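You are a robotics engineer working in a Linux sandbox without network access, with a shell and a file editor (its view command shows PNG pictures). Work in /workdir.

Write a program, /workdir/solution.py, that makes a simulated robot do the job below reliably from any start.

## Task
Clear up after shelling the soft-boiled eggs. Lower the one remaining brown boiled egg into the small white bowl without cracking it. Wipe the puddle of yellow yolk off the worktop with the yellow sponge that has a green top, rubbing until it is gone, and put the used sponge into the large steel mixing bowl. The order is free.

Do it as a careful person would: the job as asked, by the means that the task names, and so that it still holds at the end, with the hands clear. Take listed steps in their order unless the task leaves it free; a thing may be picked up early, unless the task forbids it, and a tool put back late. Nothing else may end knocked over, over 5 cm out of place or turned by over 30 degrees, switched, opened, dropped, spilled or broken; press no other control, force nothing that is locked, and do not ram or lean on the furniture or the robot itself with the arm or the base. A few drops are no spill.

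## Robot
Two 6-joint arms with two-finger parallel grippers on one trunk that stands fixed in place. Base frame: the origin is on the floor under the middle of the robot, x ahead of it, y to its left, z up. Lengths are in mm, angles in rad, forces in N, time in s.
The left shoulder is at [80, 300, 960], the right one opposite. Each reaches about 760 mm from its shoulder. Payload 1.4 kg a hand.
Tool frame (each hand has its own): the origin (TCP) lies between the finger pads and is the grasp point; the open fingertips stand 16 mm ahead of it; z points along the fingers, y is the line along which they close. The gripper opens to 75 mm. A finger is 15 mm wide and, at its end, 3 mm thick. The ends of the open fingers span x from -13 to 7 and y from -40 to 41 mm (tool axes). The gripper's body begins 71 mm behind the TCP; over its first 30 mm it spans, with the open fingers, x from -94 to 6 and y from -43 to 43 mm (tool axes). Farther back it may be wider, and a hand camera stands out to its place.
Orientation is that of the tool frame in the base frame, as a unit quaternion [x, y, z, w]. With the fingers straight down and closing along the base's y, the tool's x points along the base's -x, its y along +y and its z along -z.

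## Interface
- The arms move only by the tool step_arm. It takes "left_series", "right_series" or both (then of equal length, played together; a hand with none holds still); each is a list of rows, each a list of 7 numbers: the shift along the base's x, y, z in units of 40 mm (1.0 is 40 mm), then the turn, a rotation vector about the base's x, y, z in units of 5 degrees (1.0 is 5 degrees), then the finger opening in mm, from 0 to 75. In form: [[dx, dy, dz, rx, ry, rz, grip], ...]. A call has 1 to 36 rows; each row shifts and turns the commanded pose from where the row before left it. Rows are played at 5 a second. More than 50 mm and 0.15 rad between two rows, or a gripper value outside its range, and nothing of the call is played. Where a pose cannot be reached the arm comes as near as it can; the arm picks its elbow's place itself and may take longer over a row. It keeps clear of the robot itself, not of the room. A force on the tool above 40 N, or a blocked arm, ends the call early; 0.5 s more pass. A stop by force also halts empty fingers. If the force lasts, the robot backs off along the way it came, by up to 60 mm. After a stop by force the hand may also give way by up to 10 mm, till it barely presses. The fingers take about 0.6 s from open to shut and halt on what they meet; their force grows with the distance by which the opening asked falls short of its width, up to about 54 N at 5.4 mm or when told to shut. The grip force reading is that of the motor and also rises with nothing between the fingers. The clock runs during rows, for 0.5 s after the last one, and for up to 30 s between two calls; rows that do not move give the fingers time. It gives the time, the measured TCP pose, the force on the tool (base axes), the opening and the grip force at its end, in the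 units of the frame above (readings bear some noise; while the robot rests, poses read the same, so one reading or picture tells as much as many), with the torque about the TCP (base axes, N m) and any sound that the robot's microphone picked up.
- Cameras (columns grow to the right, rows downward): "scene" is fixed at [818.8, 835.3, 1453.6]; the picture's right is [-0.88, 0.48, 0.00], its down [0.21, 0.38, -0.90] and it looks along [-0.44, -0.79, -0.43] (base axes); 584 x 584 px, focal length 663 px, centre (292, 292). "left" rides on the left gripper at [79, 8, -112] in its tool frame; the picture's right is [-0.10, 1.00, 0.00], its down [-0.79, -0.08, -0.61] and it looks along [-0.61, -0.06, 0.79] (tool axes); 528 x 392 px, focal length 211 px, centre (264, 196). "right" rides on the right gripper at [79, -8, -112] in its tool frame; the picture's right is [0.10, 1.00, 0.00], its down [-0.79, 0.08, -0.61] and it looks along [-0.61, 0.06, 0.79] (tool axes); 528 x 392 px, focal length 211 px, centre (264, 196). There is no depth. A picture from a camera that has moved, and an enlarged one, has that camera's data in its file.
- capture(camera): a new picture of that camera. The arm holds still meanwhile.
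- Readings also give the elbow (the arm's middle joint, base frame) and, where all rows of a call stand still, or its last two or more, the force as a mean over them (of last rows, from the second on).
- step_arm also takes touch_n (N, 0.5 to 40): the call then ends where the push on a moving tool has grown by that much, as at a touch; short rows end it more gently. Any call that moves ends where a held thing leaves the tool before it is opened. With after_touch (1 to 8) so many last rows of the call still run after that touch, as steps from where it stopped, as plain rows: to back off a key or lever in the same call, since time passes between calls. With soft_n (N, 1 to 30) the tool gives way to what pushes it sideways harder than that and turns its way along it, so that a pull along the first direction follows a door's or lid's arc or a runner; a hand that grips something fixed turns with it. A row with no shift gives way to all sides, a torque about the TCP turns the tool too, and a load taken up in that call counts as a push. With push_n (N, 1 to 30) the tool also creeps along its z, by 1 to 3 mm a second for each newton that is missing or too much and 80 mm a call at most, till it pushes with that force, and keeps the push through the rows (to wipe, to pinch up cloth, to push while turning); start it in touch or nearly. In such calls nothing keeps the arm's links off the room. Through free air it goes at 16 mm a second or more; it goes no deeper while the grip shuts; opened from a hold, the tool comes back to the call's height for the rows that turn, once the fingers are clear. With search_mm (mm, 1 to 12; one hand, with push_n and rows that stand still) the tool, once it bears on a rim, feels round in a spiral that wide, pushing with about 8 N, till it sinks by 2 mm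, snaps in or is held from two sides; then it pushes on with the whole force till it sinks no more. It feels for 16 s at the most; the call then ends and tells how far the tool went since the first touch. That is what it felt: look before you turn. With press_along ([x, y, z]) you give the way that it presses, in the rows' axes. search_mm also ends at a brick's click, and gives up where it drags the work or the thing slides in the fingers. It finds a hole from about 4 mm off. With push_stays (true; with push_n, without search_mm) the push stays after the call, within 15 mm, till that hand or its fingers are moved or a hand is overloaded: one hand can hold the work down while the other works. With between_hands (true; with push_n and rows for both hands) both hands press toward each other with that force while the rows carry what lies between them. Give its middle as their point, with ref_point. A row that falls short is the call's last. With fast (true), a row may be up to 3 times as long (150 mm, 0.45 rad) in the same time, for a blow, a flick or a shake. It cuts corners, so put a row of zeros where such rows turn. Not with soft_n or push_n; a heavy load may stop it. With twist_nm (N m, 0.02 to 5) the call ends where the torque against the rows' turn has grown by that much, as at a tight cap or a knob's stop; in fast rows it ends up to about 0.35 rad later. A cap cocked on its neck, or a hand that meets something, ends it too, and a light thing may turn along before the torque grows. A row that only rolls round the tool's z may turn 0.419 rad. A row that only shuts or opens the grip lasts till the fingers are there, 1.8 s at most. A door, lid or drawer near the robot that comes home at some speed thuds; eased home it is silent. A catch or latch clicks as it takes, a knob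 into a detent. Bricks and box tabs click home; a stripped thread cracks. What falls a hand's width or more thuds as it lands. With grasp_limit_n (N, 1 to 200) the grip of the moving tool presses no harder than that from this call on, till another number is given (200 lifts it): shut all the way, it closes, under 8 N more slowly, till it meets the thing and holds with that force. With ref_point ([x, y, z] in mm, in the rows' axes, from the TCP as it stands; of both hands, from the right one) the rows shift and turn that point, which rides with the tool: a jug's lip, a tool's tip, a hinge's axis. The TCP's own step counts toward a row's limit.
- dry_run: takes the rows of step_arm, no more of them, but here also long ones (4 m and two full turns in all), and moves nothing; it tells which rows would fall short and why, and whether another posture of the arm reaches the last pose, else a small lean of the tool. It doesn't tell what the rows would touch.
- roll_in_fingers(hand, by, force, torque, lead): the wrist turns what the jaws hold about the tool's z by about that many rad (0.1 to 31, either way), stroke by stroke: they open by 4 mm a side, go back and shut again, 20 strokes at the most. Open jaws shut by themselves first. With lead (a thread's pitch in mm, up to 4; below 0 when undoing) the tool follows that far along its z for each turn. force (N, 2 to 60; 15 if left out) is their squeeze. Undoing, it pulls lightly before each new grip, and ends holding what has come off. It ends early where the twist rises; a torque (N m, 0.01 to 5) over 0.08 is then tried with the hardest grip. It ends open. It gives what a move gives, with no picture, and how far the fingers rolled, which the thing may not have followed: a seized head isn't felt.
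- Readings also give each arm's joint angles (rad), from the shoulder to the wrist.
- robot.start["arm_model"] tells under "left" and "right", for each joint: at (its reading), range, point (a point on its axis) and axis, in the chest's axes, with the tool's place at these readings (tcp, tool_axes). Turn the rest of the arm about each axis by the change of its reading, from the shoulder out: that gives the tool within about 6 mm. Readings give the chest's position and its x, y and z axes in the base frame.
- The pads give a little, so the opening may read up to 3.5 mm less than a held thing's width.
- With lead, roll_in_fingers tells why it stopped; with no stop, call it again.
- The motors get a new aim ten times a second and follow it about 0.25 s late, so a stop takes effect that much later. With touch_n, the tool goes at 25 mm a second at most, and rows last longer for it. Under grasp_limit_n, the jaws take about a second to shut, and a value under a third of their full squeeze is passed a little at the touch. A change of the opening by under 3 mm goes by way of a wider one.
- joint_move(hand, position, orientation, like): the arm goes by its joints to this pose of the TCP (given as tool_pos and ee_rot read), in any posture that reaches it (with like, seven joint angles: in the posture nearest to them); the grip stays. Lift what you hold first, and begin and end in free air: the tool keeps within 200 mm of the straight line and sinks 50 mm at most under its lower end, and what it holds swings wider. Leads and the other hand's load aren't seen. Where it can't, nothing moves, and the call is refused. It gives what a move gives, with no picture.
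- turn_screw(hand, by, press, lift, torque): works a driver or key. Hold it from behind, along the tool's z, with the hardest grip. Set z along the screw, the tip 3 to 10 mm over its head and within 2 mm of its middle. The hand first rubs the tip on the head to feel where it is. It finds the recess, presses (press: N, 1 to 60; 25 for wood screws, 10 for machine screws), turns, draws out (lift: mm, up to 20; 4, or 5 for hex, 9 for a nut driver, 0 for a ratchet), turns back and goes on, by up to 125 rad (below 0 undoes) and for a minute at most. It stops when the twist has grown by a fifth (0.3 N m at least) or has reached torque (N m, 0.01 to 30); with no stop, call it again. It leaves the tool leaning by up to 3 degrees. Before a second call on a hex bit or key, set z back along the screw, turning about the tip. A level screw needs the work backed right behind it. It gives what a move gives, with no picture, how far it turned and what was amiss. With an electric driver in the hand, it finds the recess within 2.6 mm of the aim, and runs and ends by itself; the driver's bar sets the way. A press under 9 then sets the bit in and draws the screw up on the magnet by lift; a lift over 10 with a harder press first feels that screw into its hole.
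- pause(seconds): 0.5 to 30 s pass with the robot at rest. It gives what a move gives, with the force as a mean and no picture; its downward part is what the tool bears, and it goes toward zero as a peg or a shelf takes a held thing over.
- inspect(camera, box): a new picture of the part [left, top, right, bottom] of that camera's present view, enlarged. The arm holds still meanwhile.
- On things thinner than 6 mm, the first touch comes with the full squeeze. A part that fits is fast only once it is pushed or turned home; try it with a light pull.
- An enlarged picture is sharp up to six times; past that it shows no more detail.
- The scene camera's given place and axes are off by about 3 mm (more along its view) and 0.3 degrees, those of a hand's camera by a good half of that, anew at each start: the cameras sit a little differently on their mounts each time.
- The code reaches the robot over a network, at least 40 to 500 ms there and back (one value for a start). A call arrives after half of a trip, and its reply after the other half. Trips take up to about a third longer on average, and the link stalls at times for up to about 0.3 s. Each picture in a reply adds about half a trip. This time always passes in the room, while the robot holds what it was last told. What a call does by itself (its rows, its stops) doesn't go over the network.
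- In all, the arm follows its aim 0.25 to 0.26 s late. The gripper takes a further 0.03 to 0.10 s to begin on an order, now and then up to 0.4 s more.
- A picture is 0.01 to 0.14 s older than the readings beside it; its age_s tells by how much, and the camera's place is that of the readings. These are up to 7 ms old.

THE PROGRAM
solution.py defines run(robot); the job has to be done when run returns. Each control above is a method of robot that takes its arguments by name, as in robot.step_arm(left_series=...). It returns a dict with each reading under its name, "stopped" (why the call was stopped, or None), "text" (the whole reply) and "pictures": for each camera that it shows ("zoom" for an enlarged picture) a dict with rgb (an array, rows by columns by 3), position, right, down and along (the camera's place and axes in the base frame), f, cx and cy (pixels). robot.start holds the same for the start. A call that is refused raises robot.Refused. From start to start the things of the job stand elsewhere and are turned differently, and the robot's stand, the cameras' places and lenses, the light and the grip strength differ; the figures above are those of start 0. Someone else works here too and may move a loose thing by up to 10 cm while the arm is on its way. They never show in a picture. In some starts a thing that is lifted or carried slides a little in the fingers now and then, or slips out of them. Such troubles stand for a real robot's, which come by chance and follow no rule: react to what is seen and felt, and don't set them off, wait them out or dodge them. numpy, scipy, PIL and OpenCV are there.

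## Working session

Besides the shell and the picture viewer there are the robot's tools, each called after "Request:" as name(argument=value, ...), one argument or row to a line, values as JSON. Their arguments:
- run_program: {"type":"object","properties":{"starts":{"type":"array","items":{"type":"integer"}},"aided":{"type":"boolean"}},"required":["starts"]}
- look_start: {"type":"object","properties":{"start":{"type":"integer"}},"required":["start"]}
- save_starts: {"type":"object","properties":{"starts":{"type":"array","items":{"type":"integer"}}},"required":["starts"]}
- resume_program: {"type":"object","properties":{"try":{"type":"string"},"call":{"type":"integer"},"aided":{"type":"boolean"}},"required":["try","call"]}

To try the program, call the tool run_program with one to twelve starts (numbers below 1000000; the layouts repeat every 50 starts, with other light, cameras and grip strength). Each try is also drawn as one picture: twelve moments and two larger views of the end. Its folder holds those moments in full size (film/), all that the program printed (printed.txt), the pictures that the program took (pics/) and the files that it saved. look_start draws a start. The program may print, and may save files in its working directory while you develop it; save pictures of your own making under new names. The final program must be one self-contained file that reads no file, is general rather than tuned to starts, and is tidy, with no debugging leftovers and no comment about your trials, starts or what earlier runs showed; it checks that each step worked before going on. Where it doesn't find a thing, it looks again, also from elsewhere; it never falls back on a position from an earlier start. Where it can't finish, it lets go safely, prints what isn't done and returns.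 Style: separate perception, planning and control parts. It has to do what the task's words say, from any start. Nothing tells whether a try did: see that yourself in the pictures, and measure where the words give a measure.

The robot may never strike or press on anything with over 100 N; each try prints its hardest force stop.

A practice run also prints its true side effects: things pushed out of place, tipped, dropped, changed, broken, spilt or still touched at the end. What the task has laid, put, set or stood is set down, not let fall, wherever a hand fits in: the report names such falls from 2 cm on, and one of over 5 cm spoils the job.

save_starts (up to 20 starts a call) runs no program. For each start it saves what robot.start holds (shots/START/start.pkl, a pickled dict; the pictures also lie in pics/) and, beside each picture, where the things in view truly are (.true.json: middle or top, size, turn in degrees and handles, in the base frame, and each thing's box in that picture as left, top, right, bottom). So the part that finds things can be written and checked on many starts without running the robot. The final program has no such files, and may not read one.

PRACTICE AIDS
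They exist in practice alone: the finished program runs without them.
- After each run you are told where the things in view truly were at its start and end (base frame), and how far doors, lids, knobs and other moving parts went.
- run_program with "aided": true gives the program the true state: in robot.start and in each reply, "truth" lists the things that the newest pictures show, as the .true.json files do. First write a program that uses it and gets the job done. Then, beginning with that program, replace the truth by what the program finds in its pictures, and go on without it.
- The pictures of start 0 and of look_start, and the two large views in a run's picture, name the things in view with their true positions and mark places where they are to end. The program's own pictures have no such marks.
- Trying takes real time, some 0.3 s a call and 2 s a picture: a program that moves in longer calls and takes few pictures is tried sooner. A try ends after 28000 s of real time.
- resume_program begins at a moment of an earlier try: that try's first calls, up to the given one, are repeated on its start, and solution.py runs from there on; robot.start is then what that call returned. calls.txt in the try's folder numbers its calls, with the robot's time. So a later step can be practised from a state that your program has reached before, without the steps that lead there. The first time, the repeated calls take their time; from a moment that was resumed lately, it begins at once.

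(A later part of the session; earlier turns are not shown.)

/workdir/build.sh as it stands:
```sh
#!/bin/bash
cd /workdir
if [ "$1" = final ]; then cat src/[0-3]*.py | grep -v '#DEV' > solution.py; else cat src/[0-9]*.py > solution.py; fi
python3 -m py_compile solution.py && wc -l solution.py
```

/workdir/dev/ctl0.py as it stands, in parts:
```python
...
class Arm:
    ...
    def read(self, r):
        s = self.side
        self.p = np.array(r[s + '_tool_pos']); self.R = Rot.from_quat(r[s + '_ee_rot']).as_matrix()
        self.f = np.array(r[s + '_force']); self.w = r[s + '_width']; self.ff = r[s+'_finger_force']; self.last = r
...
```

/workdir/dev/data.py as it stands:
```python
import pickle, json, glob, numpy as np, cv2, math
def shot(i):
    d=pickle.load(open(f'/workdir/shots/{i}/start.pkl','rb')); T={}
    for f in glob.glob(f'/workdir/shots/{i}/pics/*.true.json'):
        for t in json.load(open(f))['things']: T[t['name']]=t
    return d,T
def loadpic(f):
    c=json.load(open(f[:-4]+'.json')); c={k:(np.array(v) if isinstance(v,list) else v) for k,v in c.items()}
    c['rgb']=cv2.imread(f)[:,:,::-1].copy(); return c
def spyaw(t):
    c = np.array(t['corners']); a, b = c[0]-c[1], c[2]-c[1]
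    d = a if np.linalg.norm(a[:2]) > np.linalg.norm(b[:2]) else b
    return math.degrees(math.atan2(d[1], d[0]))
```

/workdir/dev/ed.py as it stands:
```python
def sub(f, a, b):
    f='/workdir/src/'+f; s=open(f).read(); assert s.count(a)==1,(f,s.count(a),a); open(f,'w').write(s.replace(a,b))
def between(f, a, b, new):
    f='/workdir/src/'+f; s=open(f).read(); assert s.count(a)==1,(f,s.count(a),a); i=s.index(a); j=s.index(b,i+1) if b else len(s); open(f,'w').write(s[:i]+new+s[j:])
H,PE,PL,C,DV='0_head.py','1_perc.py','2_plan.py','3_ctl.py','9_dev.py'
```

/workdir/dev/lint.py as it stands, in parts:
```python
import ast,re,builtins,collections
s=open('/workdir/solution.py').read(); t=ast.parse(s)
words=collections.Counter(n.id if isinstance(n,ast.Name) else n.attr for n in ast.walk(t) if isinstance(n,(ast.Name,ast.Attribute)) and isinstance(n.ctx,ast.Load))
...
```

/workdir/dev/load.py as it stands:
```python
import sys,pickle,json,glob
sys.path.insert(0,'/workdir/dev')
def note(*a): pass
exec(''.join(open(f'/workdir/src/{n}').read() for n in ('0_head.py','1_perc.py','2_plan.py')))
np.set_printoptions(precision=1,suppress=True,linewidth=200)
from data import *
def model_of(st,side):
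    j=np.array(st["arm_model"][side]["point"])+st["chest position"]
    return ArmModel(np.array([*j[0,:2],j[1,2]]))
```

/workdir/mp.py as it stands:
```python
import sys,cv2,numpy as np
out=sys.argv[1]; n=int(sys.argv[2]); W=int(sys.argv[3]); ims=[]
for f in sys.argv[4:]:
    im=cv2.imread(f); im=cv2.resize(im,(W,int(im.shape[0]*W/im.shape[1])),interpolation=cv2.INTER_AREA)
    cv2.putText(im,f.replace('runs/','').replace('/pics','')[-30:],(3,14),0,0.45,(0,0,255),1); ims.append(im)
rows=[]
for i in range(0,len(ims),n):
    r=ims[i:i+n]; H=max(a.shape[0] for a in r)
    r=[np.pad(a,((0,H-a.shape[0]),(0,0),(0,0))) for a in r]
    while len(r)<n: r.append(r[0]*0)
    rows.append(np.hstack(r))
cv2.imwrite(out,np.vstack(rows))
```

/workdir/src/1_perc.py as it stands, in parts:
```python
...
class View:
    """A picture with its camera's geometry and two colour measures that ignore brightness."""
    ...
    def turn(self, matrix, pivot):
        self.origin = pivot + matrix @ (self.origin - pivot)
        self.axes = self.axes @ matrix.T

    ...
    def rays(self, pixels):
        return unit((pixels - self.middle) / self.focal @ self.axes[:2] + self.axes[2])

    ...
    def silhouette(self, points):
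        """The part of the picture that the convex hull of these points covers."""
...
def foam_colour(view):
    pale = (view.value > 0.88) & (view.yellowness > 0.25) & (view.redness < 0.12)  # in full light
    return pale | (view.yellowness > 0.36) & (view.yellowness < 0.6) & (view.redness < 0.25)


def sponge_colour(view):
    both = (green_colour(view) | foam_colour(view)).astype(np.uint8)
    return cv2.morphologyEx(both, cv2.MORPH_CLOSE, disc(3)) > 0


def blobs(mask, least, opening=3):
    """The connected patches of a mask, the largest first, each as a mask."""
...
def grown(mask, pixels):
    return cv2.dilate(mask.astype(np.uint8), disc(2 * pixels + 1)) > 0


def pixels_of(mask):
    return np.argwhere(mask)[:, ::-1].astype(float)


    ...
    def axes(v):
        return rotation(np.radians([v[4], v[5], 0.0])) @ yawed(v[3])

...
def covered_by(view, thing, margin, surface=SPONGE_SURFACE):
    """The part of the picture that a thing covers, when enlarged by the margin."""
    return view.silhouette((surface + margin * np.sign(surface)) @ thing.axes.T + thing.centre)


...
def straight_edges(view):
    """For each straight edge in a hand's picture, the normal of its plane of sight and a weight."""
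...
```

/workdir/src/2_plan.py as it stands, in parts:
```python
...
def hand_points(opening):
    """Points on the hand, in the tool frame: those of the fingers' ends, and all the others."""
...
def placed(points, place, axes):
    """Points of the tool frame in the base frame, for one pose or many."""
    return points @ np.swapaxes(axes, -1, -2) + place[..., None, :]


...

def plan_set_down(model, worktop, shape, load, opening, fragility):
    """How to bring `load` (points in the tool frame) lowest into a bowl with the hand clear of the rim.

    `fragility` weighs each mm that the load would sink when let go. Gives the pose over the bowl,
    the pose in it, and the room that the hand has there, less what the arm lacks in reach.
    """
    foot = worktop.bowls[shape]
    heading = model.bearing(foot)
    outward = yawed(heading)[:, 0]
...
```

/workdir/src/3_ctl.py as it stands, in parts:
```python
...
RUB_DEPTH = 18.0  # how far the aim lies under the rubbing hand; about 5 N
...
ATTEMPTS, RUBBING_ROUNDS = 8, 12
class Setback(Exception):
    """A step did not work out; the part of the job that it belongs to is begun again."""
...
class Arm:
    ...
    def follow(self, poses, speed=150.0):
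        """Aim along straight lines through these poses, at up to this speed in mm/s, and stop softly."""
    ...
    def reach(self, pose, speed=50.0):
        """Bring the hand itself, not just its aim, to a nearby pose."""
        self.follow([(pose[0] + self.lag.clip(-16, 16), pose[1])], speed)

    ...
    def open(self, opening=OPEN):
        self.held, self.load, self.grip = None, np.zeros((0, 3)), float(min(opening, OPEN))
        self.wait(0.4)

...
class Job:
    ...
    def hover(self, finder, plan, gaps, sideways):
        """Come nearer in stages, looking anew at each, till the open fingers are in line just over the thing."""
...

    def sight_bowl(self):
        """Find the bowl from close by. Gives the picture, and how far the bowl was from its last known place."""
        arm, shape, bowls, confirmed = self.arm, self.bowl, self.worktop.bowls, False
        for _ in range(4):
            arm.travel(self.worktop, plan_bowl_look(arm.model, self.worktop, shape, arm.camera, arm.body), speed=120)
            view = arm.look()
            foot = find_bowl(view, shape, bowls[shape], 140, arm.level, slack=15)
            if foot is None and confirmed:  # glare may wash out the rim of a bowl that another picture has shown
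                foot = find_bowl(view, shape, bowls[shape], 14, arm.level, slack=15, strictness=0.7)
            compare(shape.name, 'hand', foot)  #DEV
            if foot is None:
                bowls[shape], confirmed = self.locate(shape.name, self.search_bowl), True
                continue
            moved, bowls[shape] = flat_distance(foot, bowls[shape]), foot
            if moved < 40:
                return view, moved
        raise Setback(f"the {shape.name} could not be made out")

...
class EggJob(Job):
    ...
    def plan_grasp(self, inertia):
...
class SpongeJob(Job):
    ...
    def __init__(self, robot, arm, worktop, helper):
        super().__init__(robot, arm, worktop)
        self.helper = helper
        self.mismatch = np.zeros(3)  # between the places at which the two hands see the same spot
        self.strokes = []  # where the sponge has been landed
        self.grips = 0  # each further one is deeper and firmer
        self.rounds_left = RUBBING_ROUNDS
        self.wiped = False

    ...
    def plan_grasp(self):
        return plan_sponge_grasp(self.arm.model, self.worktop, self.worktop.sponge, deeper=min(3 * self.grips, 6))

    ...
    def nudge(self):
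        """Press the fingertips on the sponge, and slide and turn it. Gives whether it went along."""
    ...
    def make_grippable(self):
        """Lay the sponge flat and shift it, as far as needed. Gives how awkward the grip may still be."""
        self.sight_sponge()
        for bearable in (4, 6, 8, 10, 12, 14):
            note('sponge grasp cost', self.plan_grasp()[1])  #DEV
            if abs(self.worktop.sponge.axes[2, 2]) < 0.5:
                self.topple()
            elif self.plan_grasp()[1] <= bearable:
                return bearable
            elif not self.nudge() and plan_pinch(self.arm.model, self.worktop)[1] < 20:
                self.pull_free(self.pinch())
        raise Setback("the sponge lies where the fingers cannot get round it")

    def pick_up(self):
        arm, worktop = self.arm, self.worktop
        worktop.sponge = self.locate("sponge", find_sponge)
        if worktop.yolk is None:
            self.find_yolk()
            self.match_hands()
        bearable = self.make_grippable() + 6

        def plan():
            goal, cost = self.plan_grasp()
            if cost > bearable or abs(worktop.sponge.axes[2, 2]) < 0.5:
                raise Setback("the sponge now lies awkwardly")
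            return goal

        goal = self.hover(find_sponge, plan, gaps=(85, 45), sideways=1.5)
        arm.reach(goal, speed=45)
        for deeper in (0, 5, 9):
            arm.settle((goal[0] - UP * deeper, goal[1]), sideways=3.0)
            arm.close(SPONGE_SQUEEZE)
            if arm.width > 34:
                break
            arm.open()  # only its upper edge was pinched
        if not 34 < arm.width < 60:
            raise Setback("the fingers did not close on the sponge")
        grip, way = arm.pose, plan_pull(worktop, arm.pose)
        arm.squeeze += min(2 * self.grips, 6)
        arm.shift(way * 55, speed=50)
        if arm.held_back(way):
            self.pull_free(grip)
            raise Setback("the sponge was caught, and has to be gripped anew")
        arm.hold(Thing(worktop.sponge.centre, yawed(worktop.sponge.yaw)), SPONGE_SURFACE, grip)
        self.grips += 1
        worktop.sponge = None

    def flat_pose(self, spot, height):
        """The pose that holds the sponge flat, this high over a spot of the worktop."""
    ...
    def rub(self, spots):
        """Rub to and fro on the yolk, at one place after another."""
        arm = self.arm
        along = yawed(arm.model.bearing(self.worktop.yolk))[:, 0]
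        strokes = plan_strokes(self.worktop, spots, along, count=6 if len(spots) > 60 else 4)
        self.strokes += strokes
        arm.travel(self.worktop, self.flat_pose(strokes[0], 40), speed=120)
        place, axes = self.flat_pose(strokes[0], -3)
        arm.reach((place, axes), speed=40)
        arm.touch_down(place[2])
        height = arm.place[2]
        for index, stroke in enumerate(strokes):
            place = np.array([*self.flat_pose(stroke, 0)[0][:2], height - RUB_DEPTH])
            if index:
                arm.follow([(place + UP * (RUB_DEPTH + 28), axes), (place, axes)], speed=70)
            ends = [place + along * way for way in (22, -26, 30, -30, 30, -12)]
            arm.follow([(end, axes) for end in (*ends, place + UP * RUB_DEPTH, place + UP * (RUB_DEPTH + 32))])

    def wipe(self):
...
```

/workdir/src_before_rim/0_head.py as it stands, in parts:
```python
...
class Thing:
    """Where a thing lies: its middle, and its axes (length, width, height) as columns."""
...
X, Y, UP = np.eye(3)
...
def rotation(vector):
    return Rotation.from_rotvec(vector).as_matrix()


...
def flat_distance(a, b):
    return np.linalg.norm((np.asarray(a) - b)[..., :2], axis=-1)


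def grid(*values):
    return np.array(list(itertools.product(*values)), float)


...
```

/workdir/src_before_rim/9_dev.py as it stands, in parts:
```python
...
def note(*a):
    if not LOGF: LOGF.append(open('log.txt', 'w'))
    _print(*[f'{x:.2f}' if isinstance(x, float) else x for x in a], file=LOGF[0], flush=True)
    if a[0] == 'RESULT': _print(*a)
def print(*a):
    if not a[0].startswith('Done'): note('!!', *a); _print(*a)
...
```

View /workdir/m.png

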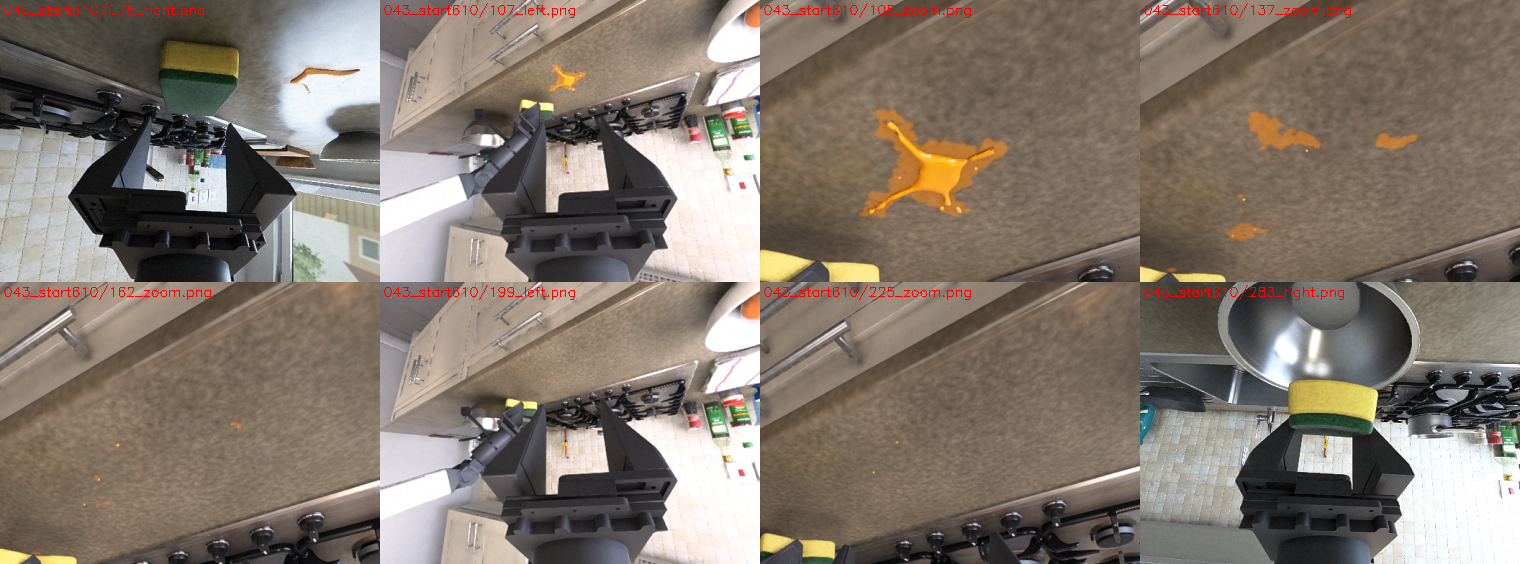

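Request:
run_program(
  starts=[610,612],
  aided=true,
)

```text
start 610: the program ran to its end; ended at 301 s after 138 calls; force stops 0; side effects: none; picture: runs/044_start610/film.png
truly, at the start (base frame, mm): boiled egg middle [560.0, 187.0, 920.0], turned -70.0 degrees; cereal bowl middle [530.0, 389.0, 934.0], turned 84.0 degrees; sponge middle [635.0, -62.0, 916.0]; steel mixing bowl middle [602.0, -369.0, 950.0], turned -85.0 degrees; back right burner knob middle [769.0, -117.0, 916.0], turned to 0.0 degrees (shut 0.0, open 150.0); front right burner knob middle [769.0, -51.0, 916.0], turned to 0.0 degrees (shut 0.0, open 150.0)
truly, at the end (base frame, mm): boiled egg middle [542.0, 396.0, 928.0], turned -15.0 degrees; cereal bowl middle [530.0, 389.0, 934.0], turned 84.0 degrees; sponge middle [598.0, -370.0, 925.0]; steel mixing bowl middle [602.0, -369.0, 950.0], turned -85.0 degrees
truly, parts that move: back right burner knob turns from 0 (shut) to 150 (open) degrees: 0 at the start, 0 to 0 on the way, 0 at the end; front right burner knob turns from 0 (shut) to 150 (open) degrees: 0 at the start, 0 to 0 on the way, 0 at the end; back left burner knob turns from 0 (shut) to 150 (open) degrees: 0 at the start, 0 to 0 on the way, 0 at the end; front left burner knob turns from 0 (shut) to 150 (open) degrees: 0 at the start, 0 to 0 on the way, 0 at the end; middle burner knob turns from 0 (shut) to 150 (open) degrees: 0 at the start, 0 to 0 on the way, 0 at the end; top wide unit pan drawer slides from 0 (shut) to 660 (open) mm: 0 at the start, 0 to 0 on the way, 0 at the end; second narrow unit drawer slides from 0 (shut) to 660 (open) mm: 0 at the start, 0 to 0 on the way, 0 at the end
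RESULT True True True

start 612: the program ran to its end; ended at 262 s after 120 calls; force stops 0; side effects: none; picture: runs/044_start612/film.png
truly, at the start (base frame, mm): boiled egg middle [560.0, 87.0, 920.0], turned -70.0 degrees; cereal bowl middle [527.0, 278.0, 934.0], turned -41.0 degrees; sponge middle [545.0, -203.0, 916.0]; steel mixing bowl middle [562.0, -421.0, 950.0], turned 107.0 degrees; back right burner knob middle [769.0, -217.0, 916.0], turned to 0.0 degrees (shut 0.0, open 150.0); front right burner knob middle [769.0, -151.0, 916.0], turned to 0.0 degrees (shut 0.0, open 150.0); top wide unit pan drawer middle [786.0, -185.0, 775.0], slid to 0.0 (shut 0.0, open 660.0); middle burner knob middle [769.0, -85.0, 916.0], turned to 0.0 degrees (shut 0.0, open 150.0)
truly, at the end (base frame, mm): boiled egg middle [528.0, 280.0, 928.0], turned -25.0 degrees; cereal bowl middle [527.0, 278.0, 934.0], turned -41.0 degrees; sponge middle [554.0, -421.0, 926.0]; steel mixing bowl middle [562.0, -421.0, 950.0], turned 107.0 degrees
truly, parts that move: back right burner knob turns from 0 (shut) to 150 (open) degrees: 0 at the start, 0 to 0 on the way, 0 at the end; front right burner knob turns from 0 (shut) to 150 (open) degrees: 0 at the start, 0 to 0 on the way, 0 at the end; top wide unit pan drawer slides from 0 (shut) to 660 (open) mm: 0 at the start, 0 to 0 on the way, 0 at the end; middle burner knob turns from 0 (shut) to 150 (open) degrees: 0 at the start, 0 to 0 on the way, 0 at the end; back left burner knob turns from 0 (shut) to 150 (open) degrees: 0 at the start, 0 to 0 on the way, 0 at the end; front left burner knob turns from 0 (shut) to 150 (open) degrees: 0 at the start, 0 to 0 on the way, 0 at the end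; top narrow unit drawer slides from 0 (shut) to 660 (open) mm: 0 at the start, 0 to 0 on the way, 0 at the end; second narrow unit drawer slides from 0 (shut) to 660 (open) mm: 0 at the start, 0 to 0 on the way, 0 at the end
RESULT True True True
```

```bash
cd /workdir; sed -n 125,175p runs/043_start610/calls.txt | awk '{printf "%s:%s:%s ",$1,$2,substr($4,1,4)}'; cat > solution.py <<'E'
def run(robot):
    s=robot.start
    print({k:v for k,v in s.items() if k.startswith('right') or k in ('stopped','left_tool_pos','left_elbow','clock')})
    r=robot.capture(camera='scene'); print([t for t in r['truth'] if t['name']=='sponge'])
    robot.inspect(camera='scene',box=[150,150,450,450]); robot.capture(camera='left'); robot.capture(camera='right')
E
python3 mp.py m.png 6 250 $(ls runs/043_start612/pics/*right.png | sed -n 3,26p)
```

```text
125:277.6:step 126:278.4:join 127:281.7:step 128:282.5:join 129:286.0:step 130:286.1:capt 131:286.3:insp 132:289.1:step 133:291.5:step 134:292.8:step 135:293.5:step 136:300.8:step 137:305.8:step 138:313.6:step 139:316.0:step 140:320.8:step 141:326.0:step 142:329.7:step 143:330.6:step 144:333.0:step 145:333.8:join 146:336.6:step 147:337.3:join 148:340.8:step 149:340.9:capt 150:341.1:insp 151:344.0:step 152:346.4:step 153:347.8:step 154:355.0:step 155:357.8:step 156:359.0:step 157:362.5:step 158:363.5:step 159:365.9:step 160:366.7:join 161:369.9:step 162:370.8:join 163:374.2:step 164:374.3:capt 165:374.5:insp 166:377.1:step 167:379.5:step 168:380.9:step 169:381.7:step 170:389.0:step 171:392.4:step 172:399.6:step 173:402.5:step 174:409.7:step 175:412.1:step 
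```

View /workdir/m.png

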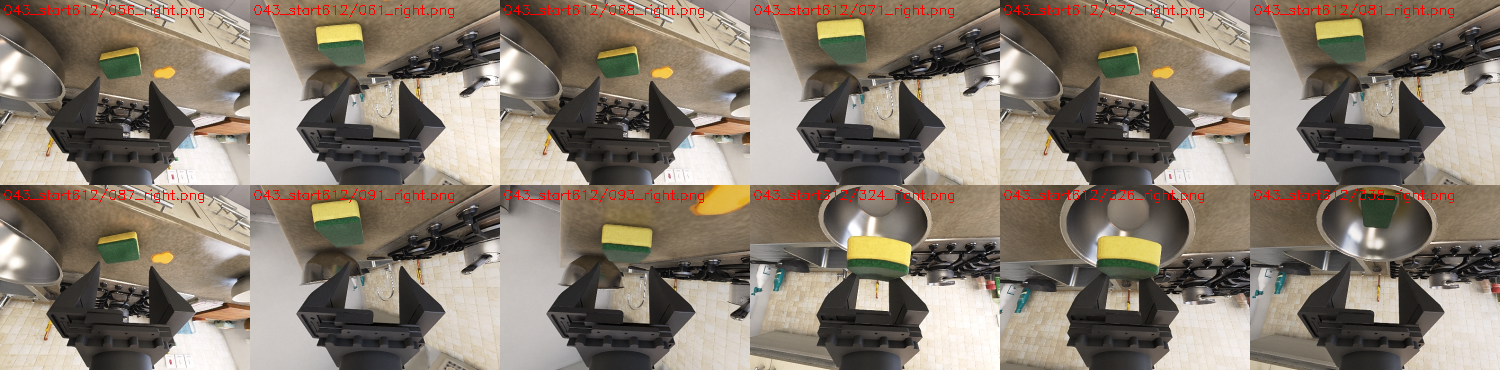

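Request:
resume_program(
  try="043_start610",
  call=122,
  aided=true,
)

```text
start 610: the program ran to its end; ended at 271 s after 4 calls; force stops 1, the hardest at 40 N; side effects: sponge is still touched; picture: runs/045_start610/film.png
truly, at the start (base frame, mm): boiled egg middle [560.0, 187.0, 920.0], turned -70.0 degrees; cereal bowl middle [530.0, 389.0, 934.0], turned 84.0 degrees; sponge middle [635.0, -62.0, 916.0]; steel mixing bowl middle [602.0, -369.0, 950.0], turned -85.0 degrees; back right burner knob middle [769.0, -117.0, 916.0], turned to 0.0 degrees (shut 0.0, open 150.0); front right burner knob middle [769.0, -51.0, 916.0], turned to 0.0 degrees (shut 0.0, open 150.0)
truly, at the end (base frame, mm): boiled egg middle [541.0, 395.0, 928.0], turned -15.0 degrees; cereal bowl middle [530.0, 389.0, 934.0], turned 84.0 degrees; sponge middle [530.0, 61.0, 917.0]; steel mixing bowl middle [602.0, -369.0, 950.0], turned -85.0 degrees; front left burner knob middle [769.0, 81.0, 916.0], turned to 0.0 degrees (shut 0.0, open 150.0); middle burner knob middle [769.0, 15.0, 916.0], turned to 0.0 degrees (shut 0.0, open 150.0); back left burner knob middle [769.0, 147.0, 916.0], turned to 0.0 degrees (shut 0.0, open 150.0); front right burner knob middle [769.0, -51.0, 916.0], turned to 0.0 degrees (shut 0.0, open 150.0); back right burner knob middle [769.0, -117.0, 916.0], turned to 0.0 degrees (shut 0.0, open 150.0); top wide unit pan drawer middle [786.0, -85.0, 775.0], slid to 0.0 (shut 0.0, open 660.0); small burner crown middle [898.0, 219.0, 926.0], turned -90.0 degrees; small burner cap middle [898.0, 218.0, 935.0], turned -90.0 degrees
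truly, parts that move: back right burner knob turns from 0 (shut) to 150 (open) degrees: 0 at the start, 0 to 0 on the way, 0 at the end; front right burner knob turns from 0 (shut) to 150 (open) degrees: 0 at the start, 0 to 0 on the way, 0 at the end; back left burner knob turns from 0 (shut) to 150 (open) degrees: 0 at the start, 0 to 0 on the way, 0 at the end; front left burner knob turns from 0 (shut) to 150 (open) degrees: 0 at the start, 0 to 0 on the way, 0 at the end; middle burner knob turns from 0 (shut) to 150 (open) degrees: 0 at the start, 0 to 0 on the way, 0 at the end; top narrow unit drawer slides from 0 (shut) to 660 (open) mm: 0 at the start, 0 to 0 on the way, 0 at the end; top wide unit pan drawer slides from 0 (shut) to 660 (open) mm: 0 at the start, 0 to 0 on the way, 0 at the end; second narrow unit drawer slides from 0 (shut) to 660 (open) mm: 0 at the start, 0 to 0 on the way, 0 at the end
{'stopped': 'stopped in row 3 (right hand): the force on the tool passed its limit at 40 N (the readings are from after the stop); the commanded pose is now the measured one', 'clock': 270.8, 'left_tool_pos': [350.5, 153.5, 1116.3], 'left_elbow': [55.9, 301.9, 1223.0], 'right_tool_pos': [515.9, 69.0, 939.2], 'right_ee_rot': [-0.258, 0.856, 0.146, 0.423], 'right_force': [3.6, 2.7, 0.8], 'right_ft_torque': [-0.06, 0.09, 0.03], 'right_width': 47.8, 'right_finger_force': 6.2, 'right_joint angles': [0.689, 0.627, 0.0, 1.405, 0.183, 1.623, 0.079], 'right_elbow': [195.0, -189.1, 1173.9], "right joints allow a turn about the tool's z of": [1.92, -2.094]}
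[{'name': 'sponge', 'centre': [530.0, 61.0, 917.0], 'corners': [[584.0, 62.0, 904.0], [549.0, 111.0, 904.0], [477.0, 60.0, 903.0], [513.0, 11.0, 903.0]], 'top_z': 933.0}]
```

```bash
cd /workdir; d=$(ls -d runs/045*); python3 mp.py m.png 5 300 $(ls $d/pics/*.png | tail -3) $(ls runs/043_start612/pics/*zoom.png)
```

```text
(no output)
```

View /workdir/m.png

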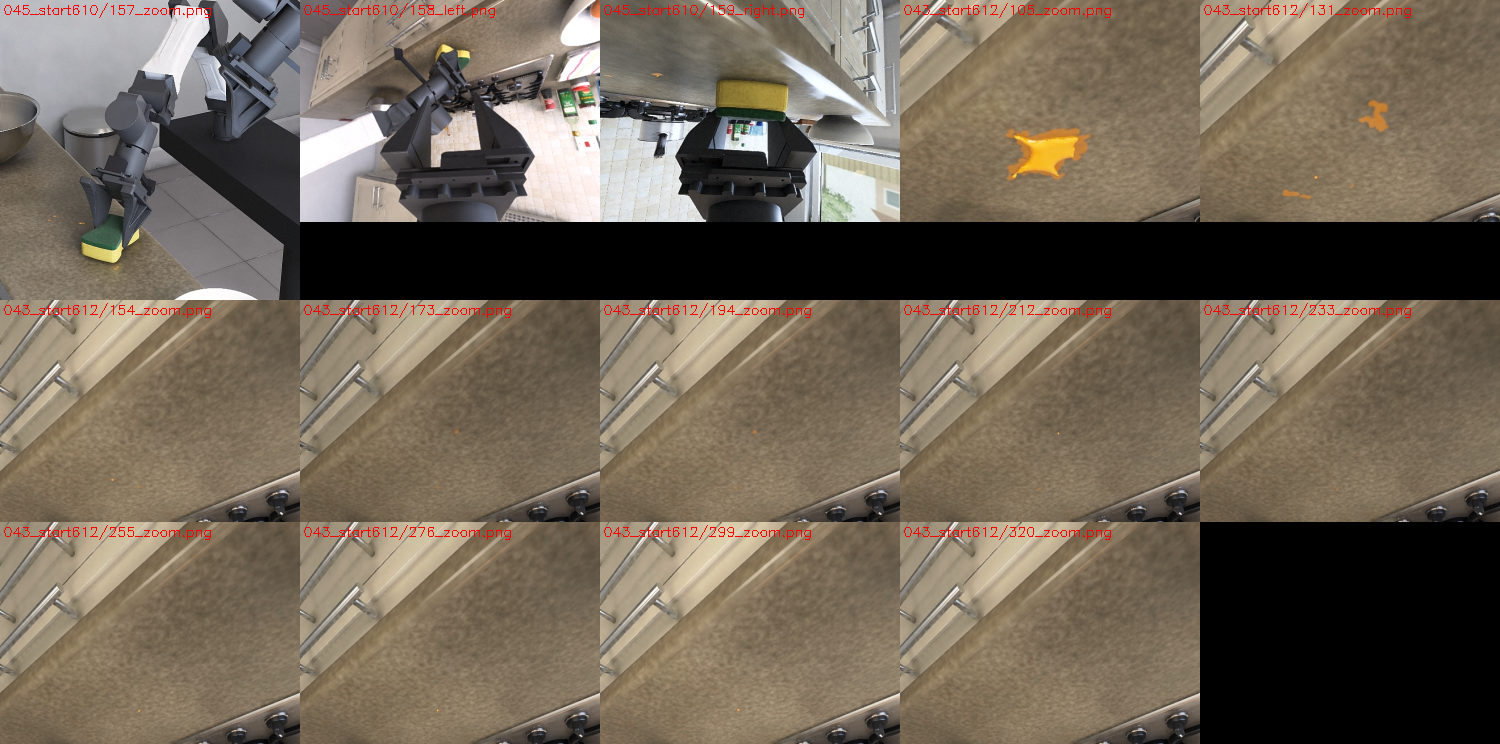

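```bash
cd /workdir; cat > /tmp/t.py <<'E'
exec(open('dev/load.py').read())
from PIL import Image
p='runs/045_start610/pics/159_right'
j=json.load(open(p+'.json')); j['rgb']=np.array(Image.open(p+'.png').convert('RGB'))
v=View(j); place=np.array([515.9,69,939.2]); read=Rotation.from_quat([-0.258,0.856,0.146,0.423]).as_matrix()
v.clear&=~grown(v.silhouette(placed(np.vstack(hand_points(48)),place,read)),6)
nn,w=straight_edges(v)
turns=np.radians(grid(*[np.arange(-9,9.1,0.5)]*3)); votes=np.exp(-(np.abs(rotation(turns)@nn.T).min(axis=1)/0.015)**2)@w
R=rotation(turns[votes.argmax()]); print(np.degrees(turns[votes.argmax()]),v.origin); v.turn(R,place); A=R@read
print('tilt',np.degrees(np.arccos(-A[2,2])),v.origin)
m=blobs(foam_colour(v),200)[0]; px=pixels_of(m); top=px[np.abs(px[:,0]-px[:,0].mean())<3]; q=top[top[:,1].argmin()]
r=v.rays(q); d=flat_distance(v.origin,np.array([495,35.5,0])); print('cam height',902-d*r[2]/np.hypot(*r[:2]),d)
P=placed(hand_points(48)[1],place,A); print(P[P[:,2].argmin()])
E
python3 /tmp/t.py; python3 - <<'E'
import glob,re,numpy as np
r=[]
for f in sorted(glob.glob('/workdir/runs/03[3-9]*/log.txt')+glob.glob('/workdir/runs/044*/log.txt')):
    t=[int(re.search(r' t(\d+)',l).group(1)) for l in open(f) if ' r rub<wipe' in l]
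    if t: r.append((max(t),f.split('/')[3].replace('start','')))
r.sort(reverse=True); print(len(r),r[:14])
E
python3 - <<'E'
import cv2,numpy as np
a=cv2.imread('/workdir/runs/045_start610/pics/158_left.png')[50:190,130:330]; b=cv2.imread('/workdir/runs/045_start610/pics/159_right.png')[:260]
cv2.imwrite('/workdir/m.png',np.hstack([cv2.resize(a,(557,390),interpolation=cv2.INTER_CUBIC),cv2.resize(b,(792,390))]))
E
```

```text
[-5.  4.  1.] [407.7 -15.6 943.3]
tilt 47.01468885269351 [410.  -16.5 958.2]
cam height 937.4542066243516 99.6298205208764
[415.5 -25.5 946.1]
49 [(58, '035_164'), (57, '039_402'), (57, '034_52'), (56, '036_231'), (55, '034_124'), (53, '039_431'), (53, '039_406'), (53, '035_170'), (53, '035_169'), (52, '044_610'), (52, '034_24'), (51, '036_233'), (51, '035_166'), (51, '035_162')]
```

View /workdir/m.png

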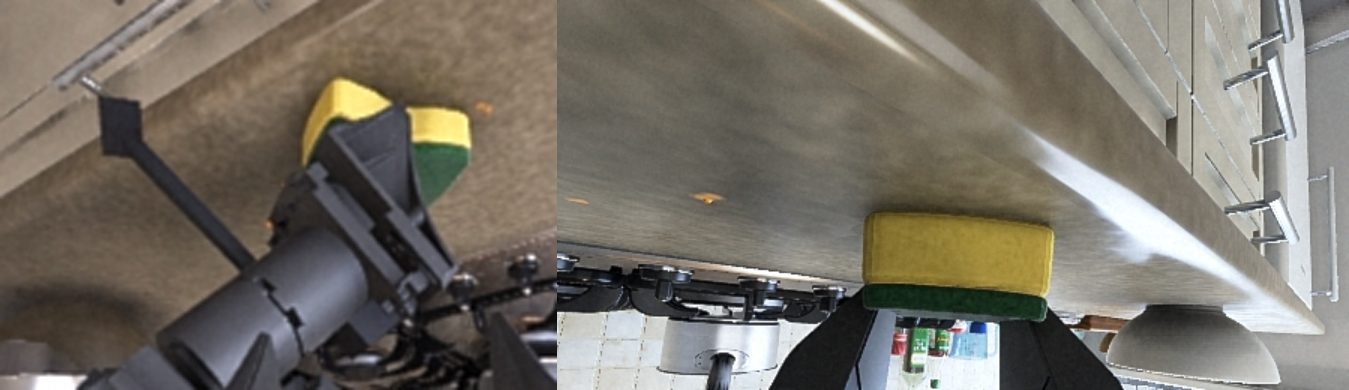

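```bash
cd /workdir; cat > /tmp/t.py <<'E'
exec(open('dev/load.py').read())
import re,os
rows=[]
for f in sorted(glob.glob('/workdir/runs/03[3-9]*/log.txt')+glob.glob('/workdir/runs/044*/log.txt')):
    L=open(f).read().split('\n'); R=[l for l in L if ' r rub<wipe' in l]
    if not R: continue
    i=L.index(R[0]); ws=[]
    for a,b in zip(L[:i],L[1:i]):
        if ' r wait<close<pick_up' in a and 'wait<close' not in b: ws.append(round(float(re.search(r' w([\d.]+)',a).group(1))))
    vs=[int(l.split()[1]) for l in L[i:] if l.startswith('  view') and 'sight_bowl' in l]
    if not vs: continue
    v=pickle.load(open(os.path.dirname(f)+f'/view{vs[0]:02d}.pkl','rb'))
    if not v['held']: continue
    c,A=v['held']; tips=hand_points(40)[0]
    up=A[:,2]*-np.sign(A[2,2]); cl=((tips-c)@up).min()+16
    V=View(v); P,Ax=v['pose']; cov=covered_by(V,Thing(P+Ax@c,Ax@A),0)
    m=max(blobs(sponge_colour(V),200),key=lambda m:(m&cov).sum()); px=pixels_of(m); top=px[np.abs(px[:,0]-px[:,0].mean())<3]; q=top[top[:,1].argmin()]
    o=(V.origin-P)@Ax; r=V.rays(q)@Ax; al=A[:,0]*np.sign(A[:,0]@(c-o)); s=((c-o)@al-48)/(r@al); seen=((tips-(o+s*r))@up).min()
    rows.append((seen,f"{f.split('/')[3].replace('start','')} t{np.degrees(np.arccos(abs(A[2,2]))):.0f} plan{cl:.0f} seen{seen:.0f} w{ws} end{re.search(r' w([0-9]+)',R[-1]).group(1)} F{max(int(re.search(r' F([0-9]+)',l).group(1)) for l in R)}"))
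rows.sort(); print(len(rows)); print('\n'.join(r[1] for r in rows[:12]+rows[-4:])); print([r[1] for r in rows if ',' in r[1]])
E
python3 /tmp/t.py
```

```text
48
034_58 t46 plan4 seen3 w[33, 52] end48 F14
036_223 t40 plan8 seen8 w[50] end46 F7
036_226 t34 plan12 seen10 w[27, 27, 27, 45] end42 F16
034_56 t45 plan12 seen10 w[34, 48] end45 F17
039_421 t28 plan13 seen10 w[43] end40 F14
039_431 t50 plan11 seen11 w[34, 47] end44 F5
034_124 t50 plan11 seen11 w[33, 45] end45 F10
034_53 t29 plan13 seen13 w[43] end40 F11
036_227 t28 plan13 seen13 w[44] end39 F9
039_406 t48 plan14 seen13 w[45] end42 F15
035_170 t51 plan11 seen14 w[31, 42] end38 F6
035_166 t48 plan15 seen15 w[45] end41 F14
036_231 t53 plan17 seen22 w[39] end31 F6
033_37 t40 plan20 seen23 w[47, 36] end33 F7
034_24 t49 plan20 seen23 w[36] end30 F14
035_164 t53 plan20 seen25 w[39] end33 F17
['034_58 t46 plan4 seen3 w[33, 52] end48 F14', '036_226 t34 plan12 seen10 w[27, 27, 27, 45] end42 F16', '034_56 t45 plan12 seen10 w[34, 48] end45 F17', '039_431 t50 plan11 seen11 w[34, 47] end44 F5', '034_124 t50 plan11 seen11 w[33, 45] end45 F10', '035_170 t51 plan11 seen14 w[31, 42] end38 F6', '033_28 t28 plan18 seen18 w[48, 40] end39 F14', '033_37 t40 plan20 seen23 w[47, 36] end33 F7']
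```

```bash
cd /workdir; cat > /tmp/e.py <<'E'
exec(open('dev/ed.py').read())
sub(PL,'''def plan_set_down(''','''def plan_rubbing(place, along, lift, dragging):
    """The aims for rubbing to and fro about `place` and rising by `lift`; or for only dragging, backward."""
    if dragging:
        far, near = place + along * 24, place - along * 32
        return [near, near + lift] + 2 * [far + lift, far, near, near + lift]
    return [place + along * way for way in (22, -26, 30, -30, 30, -12)] + [place + 0.36 * lift, place + lift]


def plan_set_down(''')
sub(C,'''            ends = [place + along * way for way in (22, -26, 30, -30, 30, -12)]
            arm.follow([(end, axes) for end in (*ends, place + UP * RUB_DEPTH, place + UP * (RUB_DEPTH + 32))])
''','''            try:
                arm.follow([(aim, axes) for aim in plan_rubbing(place, along, UP * (RUB_DEPTH + 32), self.dragging)])
            except Overload:
                self.dragging = True
                raise
''')
sub(C,'''        self.rounds_left = RUBBING_ROUNDS
''','''        self.dragging = False  # fingertips that reach the worktop dig in when they are pushed forward
        self.rounds_left = RUBBING_ROUNDS
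''')
sub(C,'''        self.grips += 1
''','''        self.grips += 1
        self.dragging = placed(hand_points(arm.width)[0], *grip)[:, 2].min() < placed(arm.load, *grip)[:, 2].min() + 8
        note('dragging', self.dragging)  #DEV
''')
between(C,'''        bearable = self.make_grippable() + 6
''','''        arm.reach(goal, speed=45)''','''        bearable = self.make_grippable() + 6
        goal = self.hover(find_sponge, lambda: self.confirm_grasp(bearable), gaps=(85, 45), sideways=1.5)
''')
sub(C,'''        raise Setback("the sponge lies where the fingers cannot get round it")
''','''        raise Setback("the sponge lies where the fingers cannot get round it")

    def confirm_grasp(self, bearable):
        """The grip, unless a closer look has shown it to be more awkward than is bearable."""
        if abs(self.worktop.sponge.axes[2, 2]) < 0.5:
            raise Setback("the sponge now stands on its side")
        goal, cost = self.plan_grasp()
        if cost > bearable:
            self.nudge()
            raise Setback("the sponge lay awkwardly")
        return goal
''')
E
python3 /tmp/e.py; ./build.sh; python3 - <<'E'
s=open('/workdir/solution.py').read()
assert "[:, 2].min() + 8" in s
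s=s.replace("[:, 2].min() + 8","[:, 2].min() + 80").replace("for deeper in (0, 5, 9):","for deeper in (10, 12, 14):")
open('/workdir/solution.py','w').write(s)
E
```

```text
1886 solution.py
```

Request:
run_program(
  starts=[610,58,621,652],
  aided=true,
)

```text
start 610: the program ran to its end; ended at 480 s after 251 calls; force stops 0; side effects: boiled egg broken; spilled 6 ml or g; boiled egg was dropped, not set down; something was spilt; boiled egg was let fall 6099 cm into its place; picture: runs/046_start610/film.png
truly, at the start (base frame, mm): boiled egg middle [560.0, 187.0, 920.0], turned -70.0 degrees; cereal bowl middle [530.0, 389.0, 934.0], turned 84.0 degrees; sponge middle [635.0, -62.0, 916.0]; steel mixing bowl middle [602.0, -369.0, 950.0], turned -85.0 degrees; back right burner knob middle [769.0, -117.0, 916.0], turned to 0.0 degrees (shut 0.0, open 150.0); front right burner knob middle [769.0, -51.0, 916.0], turned to 0.0 degrees (shut 0.0, open 150.0)
truly, at the end (base frame, mm): cereal bowl middle [530.0, 389.0, 934.0], turned 84.0 degrees; sponge middle [592.0, -370.0, 927.0]; steel mixing bowl middle [602.0, -369.0, 950.0], turned -85.0 degrees
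truly, parts that move: back right burner knob turns from 0 (shut) to 150 (open) degrees: 0 at the start, 0 to 0 on the way, 0 at the end; front right burner knob turns from 0 (shut) to 150 (open) degrees: 0 at the start, 0 to 0 on the way, 0 at the end; back left burner knob turns from 0 (shut) to 150 (open) degrees: 0 at the start, 0 to 0 on the way, 0 at the end; front left burner knob turns from 0 (shut) to 150 (open) degrees: 0 at the start, 0 to 0 on the way, 0 at the end; middle burner knob turns from 0 (shut) to 150 (open) degrees: 0 at the start, 0 to 0 on the way, 0 at the end; top wide unit pan drawer slides from 0 (shut) to 660 (open) mm: 0 at the start, 0 to 0 on the way, 0 at the end; top narrow unit drawer slides from 0 (shut) to 660 (open) mm: 0 at the start, 0 to 0 on the way, 0 at the end
Setback: stopped in row 12 (left hand): the held thing left the tool; the commanded pose is now the measured one
Setback: the egg is not between the fingers
Setback: the egg lies where the fingers cannot get round it
Setback: the egg is no longer in view
Setback: the egg is no longer in view
Setback: the egg is no longer in view
Setback: the egg lies where the fingers cannot get round it
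Setback: the egg is no longer in view
Setback: a force holds the hand back
Setback: a force holds the hand back
Setback: a force holds the hand back
NOT done: lowering the egg whole into the white bowl
RESULT False True True

start 58: the program ran to its end; ended at 338 s after 162 calls; force stops 1, the hardest at 40 N; side effects: none; picture: runs/046_start58/film.png
truly, at the start (base frame, mm): boiled egg middle [610.0, 137.0, 920.0], turned -70.0 degrees; cereal bowl middle [588.0, 308.0, 934.0], turned 103.0 degrees; sponge middle [639.0, -127.0, 916.0]; steel mixing bowl middle [640.0, -361.0, 950.0], turned -133.0 degrees; back right burner knob middle [819.0, -167.0, 916.0], turned to 0.0 degrees (shut 0.0, open 150.0)
truly, at the end (base frame, mm): boiled egg middle [595.0, 310.0, 928.0], turned -28.0 degrees; cereal bowl middle [588.0, 308.0, 934.0], turned 103.0 degrees; sponge middle [630.0, -360.0, 927.0]; steel mixing bowl middle [640.0, -361.0, 950.0], turned -133.0 degrees
truly, parts that move: back right burner knob turns from 0 (shut) to 150 (open) degrees: 0 at the start, 0 to 0 on the way, 0 at the end; back left burner knob turns from 0 (shut) to 150 (open) degrees: 0 at the start, 0 to 0 on the way, 0 at the end; front left burner knob turns from 0 (shut) to 150 (open) degrees: 0 at the start, 0 to 0 on the way, 0 at the end; middle burner knob turns from 0 (shut) to 150 (open) degrees: 0 at the start, 0 to 0 on the way, 0 at the end; front right burner knob turns from 0 (shut) to 150 (open) degrees: 0 at the start, 0 to 0 on the way, 0 at the end; top wide unit pan drawer slides from 0 (shut) to 660 (open) mm: 0 at the start, 0 to 0 on the way, 0 at the end; second narrow unit drawer slides from 0 (shut) to 660 (open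) mm: 0 at the start, 0 to 0 on the way, 0 at the end
Setback: a force holds the hand back
Setback: a force holds the hand back
Setback: a force holds the hand back
Setback: stopped in row 12 (right hand): the force on the tool passed its limit at 40 N (the readings are from after the stop); the commanded pose is now the measured one
RESULT True True True

start 621: the program ran to its end; ended at 267 s after 121 calls; force stops 0; side effects: none; picture: runs/046_start621/film.png
truly, at the start (base frame, mm): boiled egg middle [410.0, 187.0, 920.0], turned -70.0 degrees; cereal bowl middle [491.0, 384.0, 934.0], turned 176.0 degrees; sponge middle [522.0, -55.0, 916.0]; steel mixing bowl middle [409.0, -369.0, 950.0], turned -125.0 degrees; back left burner knob middle [619.0, 147.0, 916.0], turned to 0.0 degrees (shut 0.0, open 150.0); front left burner knob middle [619.0, 81.0, 916.0], turned to 0.0 degrees (shut 0.0, open 150.0); middle burner knob middle [619.0, 15.0, 916.0], turned to 0.0 degrees (shut 0.0, open 150.0)
truly, at the end (base frame, mm): boiled egg middle [504.0, 387.0, 928.0], turned 3.0 degrees; cereal bowl middle [491.0, 384.0, 934.0], turned 176.0 degrees; sponge middle [405.0, -371.0, 924.0]; steel mixing bowl middle [409.0, -370.0, 950.0], turned -125.0 degrees; back left burner knob middle [619.0, 147.0, 916.0], turned to 0.0 degrees (shut 0.0, open 150.0); back right burner knob middle [619.0, -117.0, 916.0], turned to 0.0 degrees (shut 0.0, open 150.0)
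truly, parts that move: back left burner knob turns from 0 (shut) to 150 (open) degrees: 0 at the start, 0 to 0 on the way, 0 at the end; front left burner knob turns from 0 (shut) to 150 (open) degrees: 0 at the start, 0 to 0 on the way, 0 at the end; middle burner knob turns from 0 (shut) to 150 (open) degrees: 0 at the start, 0 to 0 on the way, 0 at the end; back right burner knob turns from 0 (shut) to 150 (open) degrees: 0 at the start, 0 to 0 on the way, 0 at the end; front right burner knob turns from 0 (shut) to 150 (open) degrees: 0 at the start, 0 to 0 on the way, 0 at the end; top narrow unit drawer slides from 0 (shut) to 660 (open) mm: 0 at the start, 0 to 0 on the way, 0 at the end; top wide unit pan drawer slides from 0 (shut) to 660 (open) mm: 0 at the start, 0 to 0 on the way, 0 at the end; second narrow unit drawer slides from 0 (shut) to 660 (open) mm: 0 at the start, 0 to 0 on the way, 0 at the end
RESULT True True True

start 652: the program ran to its end; ended at 534 s after 231 calls; force stops 5, the hardest at 40 N; side effects: none; picture: runs/046_start652/film.png
truly, at the start (base frame, mm): boiled egg middle [660.0, 187.0, 920.0], turned -70.0 degrees; cereal bowl middle [685.0, 425.0, 934.0], turned 9.0 degrees; sponge middle [764.0, -26.0, 916.0]; steel mixing bowl middle [668.0, -393.0, 950.0], turned 104.0 degrees
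truly, at the end (base frame, mm): boiled egg middle [701.0, 431.0, 928.0], turned -12.0 degrees; cereal bowl middle [685.0, 425.0, 934.0], turned 9.0 degrees; sponge middle [673.0, -398.0, 926.0]; steel mixing bowl middle [668.0, -393.0, 950.0], turned 104.0 degrees
truly, parts that move: back left burner knob turns from 0 (shut) to 150 (open) degrees: 0 at the start, 0 to 0 on the way, 0 at the end; front left burner knob turns from 0 (shut) to 150 (open) degrees: 0 at the start, 0 to 0 on the way, 0 at the end; middle burner knob turns from 0 (shut) to 150 (open) degrees: 0 at the start, 0 to 0 on the way, 0 at the end; front right burner knob turns from 0 (shut) to 150 (open) degrees: 0 at the start, 0 to 0 on the way, 0 at the end; top narrow unit drawer slides from 0 (shut) to 660 (open) mm: 0 at the start, 0 to 0 on the way, 0 at the end; back right burner knob turns from 0 (shut) to 150 (open) degrees: 0 at the start, 0 to 0 on the way, 0 at the end; top wide unit pan drawer slides from 0 (shut) to 660 (open) mm: 0 at the start, 0 to 0 on the way, 0 at the end; second narrow unit drawer slides from 0 (shut) to 660 (open) mm: 0 at the start, 0 to 0 on the way, 0 at the end
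Setback: stopped in row 34 (right hand): the force on the tool passed its limit at 40 N (the readings are from after the stop); the commanded pose is now the measured one
Setback: stopped in row 16 (right hand): the force on the tool passed its limit at 40 N (the readings are from after the stop); the commanded pose is now the measured one
Setback: stopped in row 16 (right hand): the force on the tool passed its limit at 40 N (the readings are from after the stop); the commanded pose is now the measured one
Setback: a force holds the hand back
Setback: a force holds the hand back
Setback: stopped in row 16 (right hand): the force on the tool passed its limit at 40 N (the readings are from after the stop); the commanded pose is now the measured one
Setback: stopped in row 24 (right hand): the force on the tool passed its limit at 40 N (the readings are from after the stop); the commanded pose is now the measured one
RESULT True True True
```

```bash
cd /workdir; sed -i "s#glob.glob('/workdir/runs/03\[3-9\]\*/log.txt')+glob.glob('/workdir/runs/044\*/log.txt')#glob.glob(f'/workdir/runs/{sys.argv[1]}*/log.txt')#; s/rows\[:12\]+rows\[-4:\]/rows[:12]/; s/; print(\[r\[1\] for r in rows if.*//" /tmp/t.py; cp /tmp/t.py depth.py; python3 depth.py 046; for d in runs/046*; do echo $d $(grep '^smears' $d/log.txt | awk '{print $2}'); done
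```

```text
4
046_652 t52 plan2 seen2 w[49] end45 F15
046_58 t46 plan1 seen2 w[52] end49 F12
046_621 t28 plan5 seen4 w[50] end46 F9
046_610 t47 plan5 seen5 w[49] end48 F11
runs/046_start58 3557 1289 417 20 0
runs/046_start610 2848 959 515 80 0
runs/046_start621 2843 95 0
runs/046_start652 5649 3902 2764 1154 637 56 32 0
```

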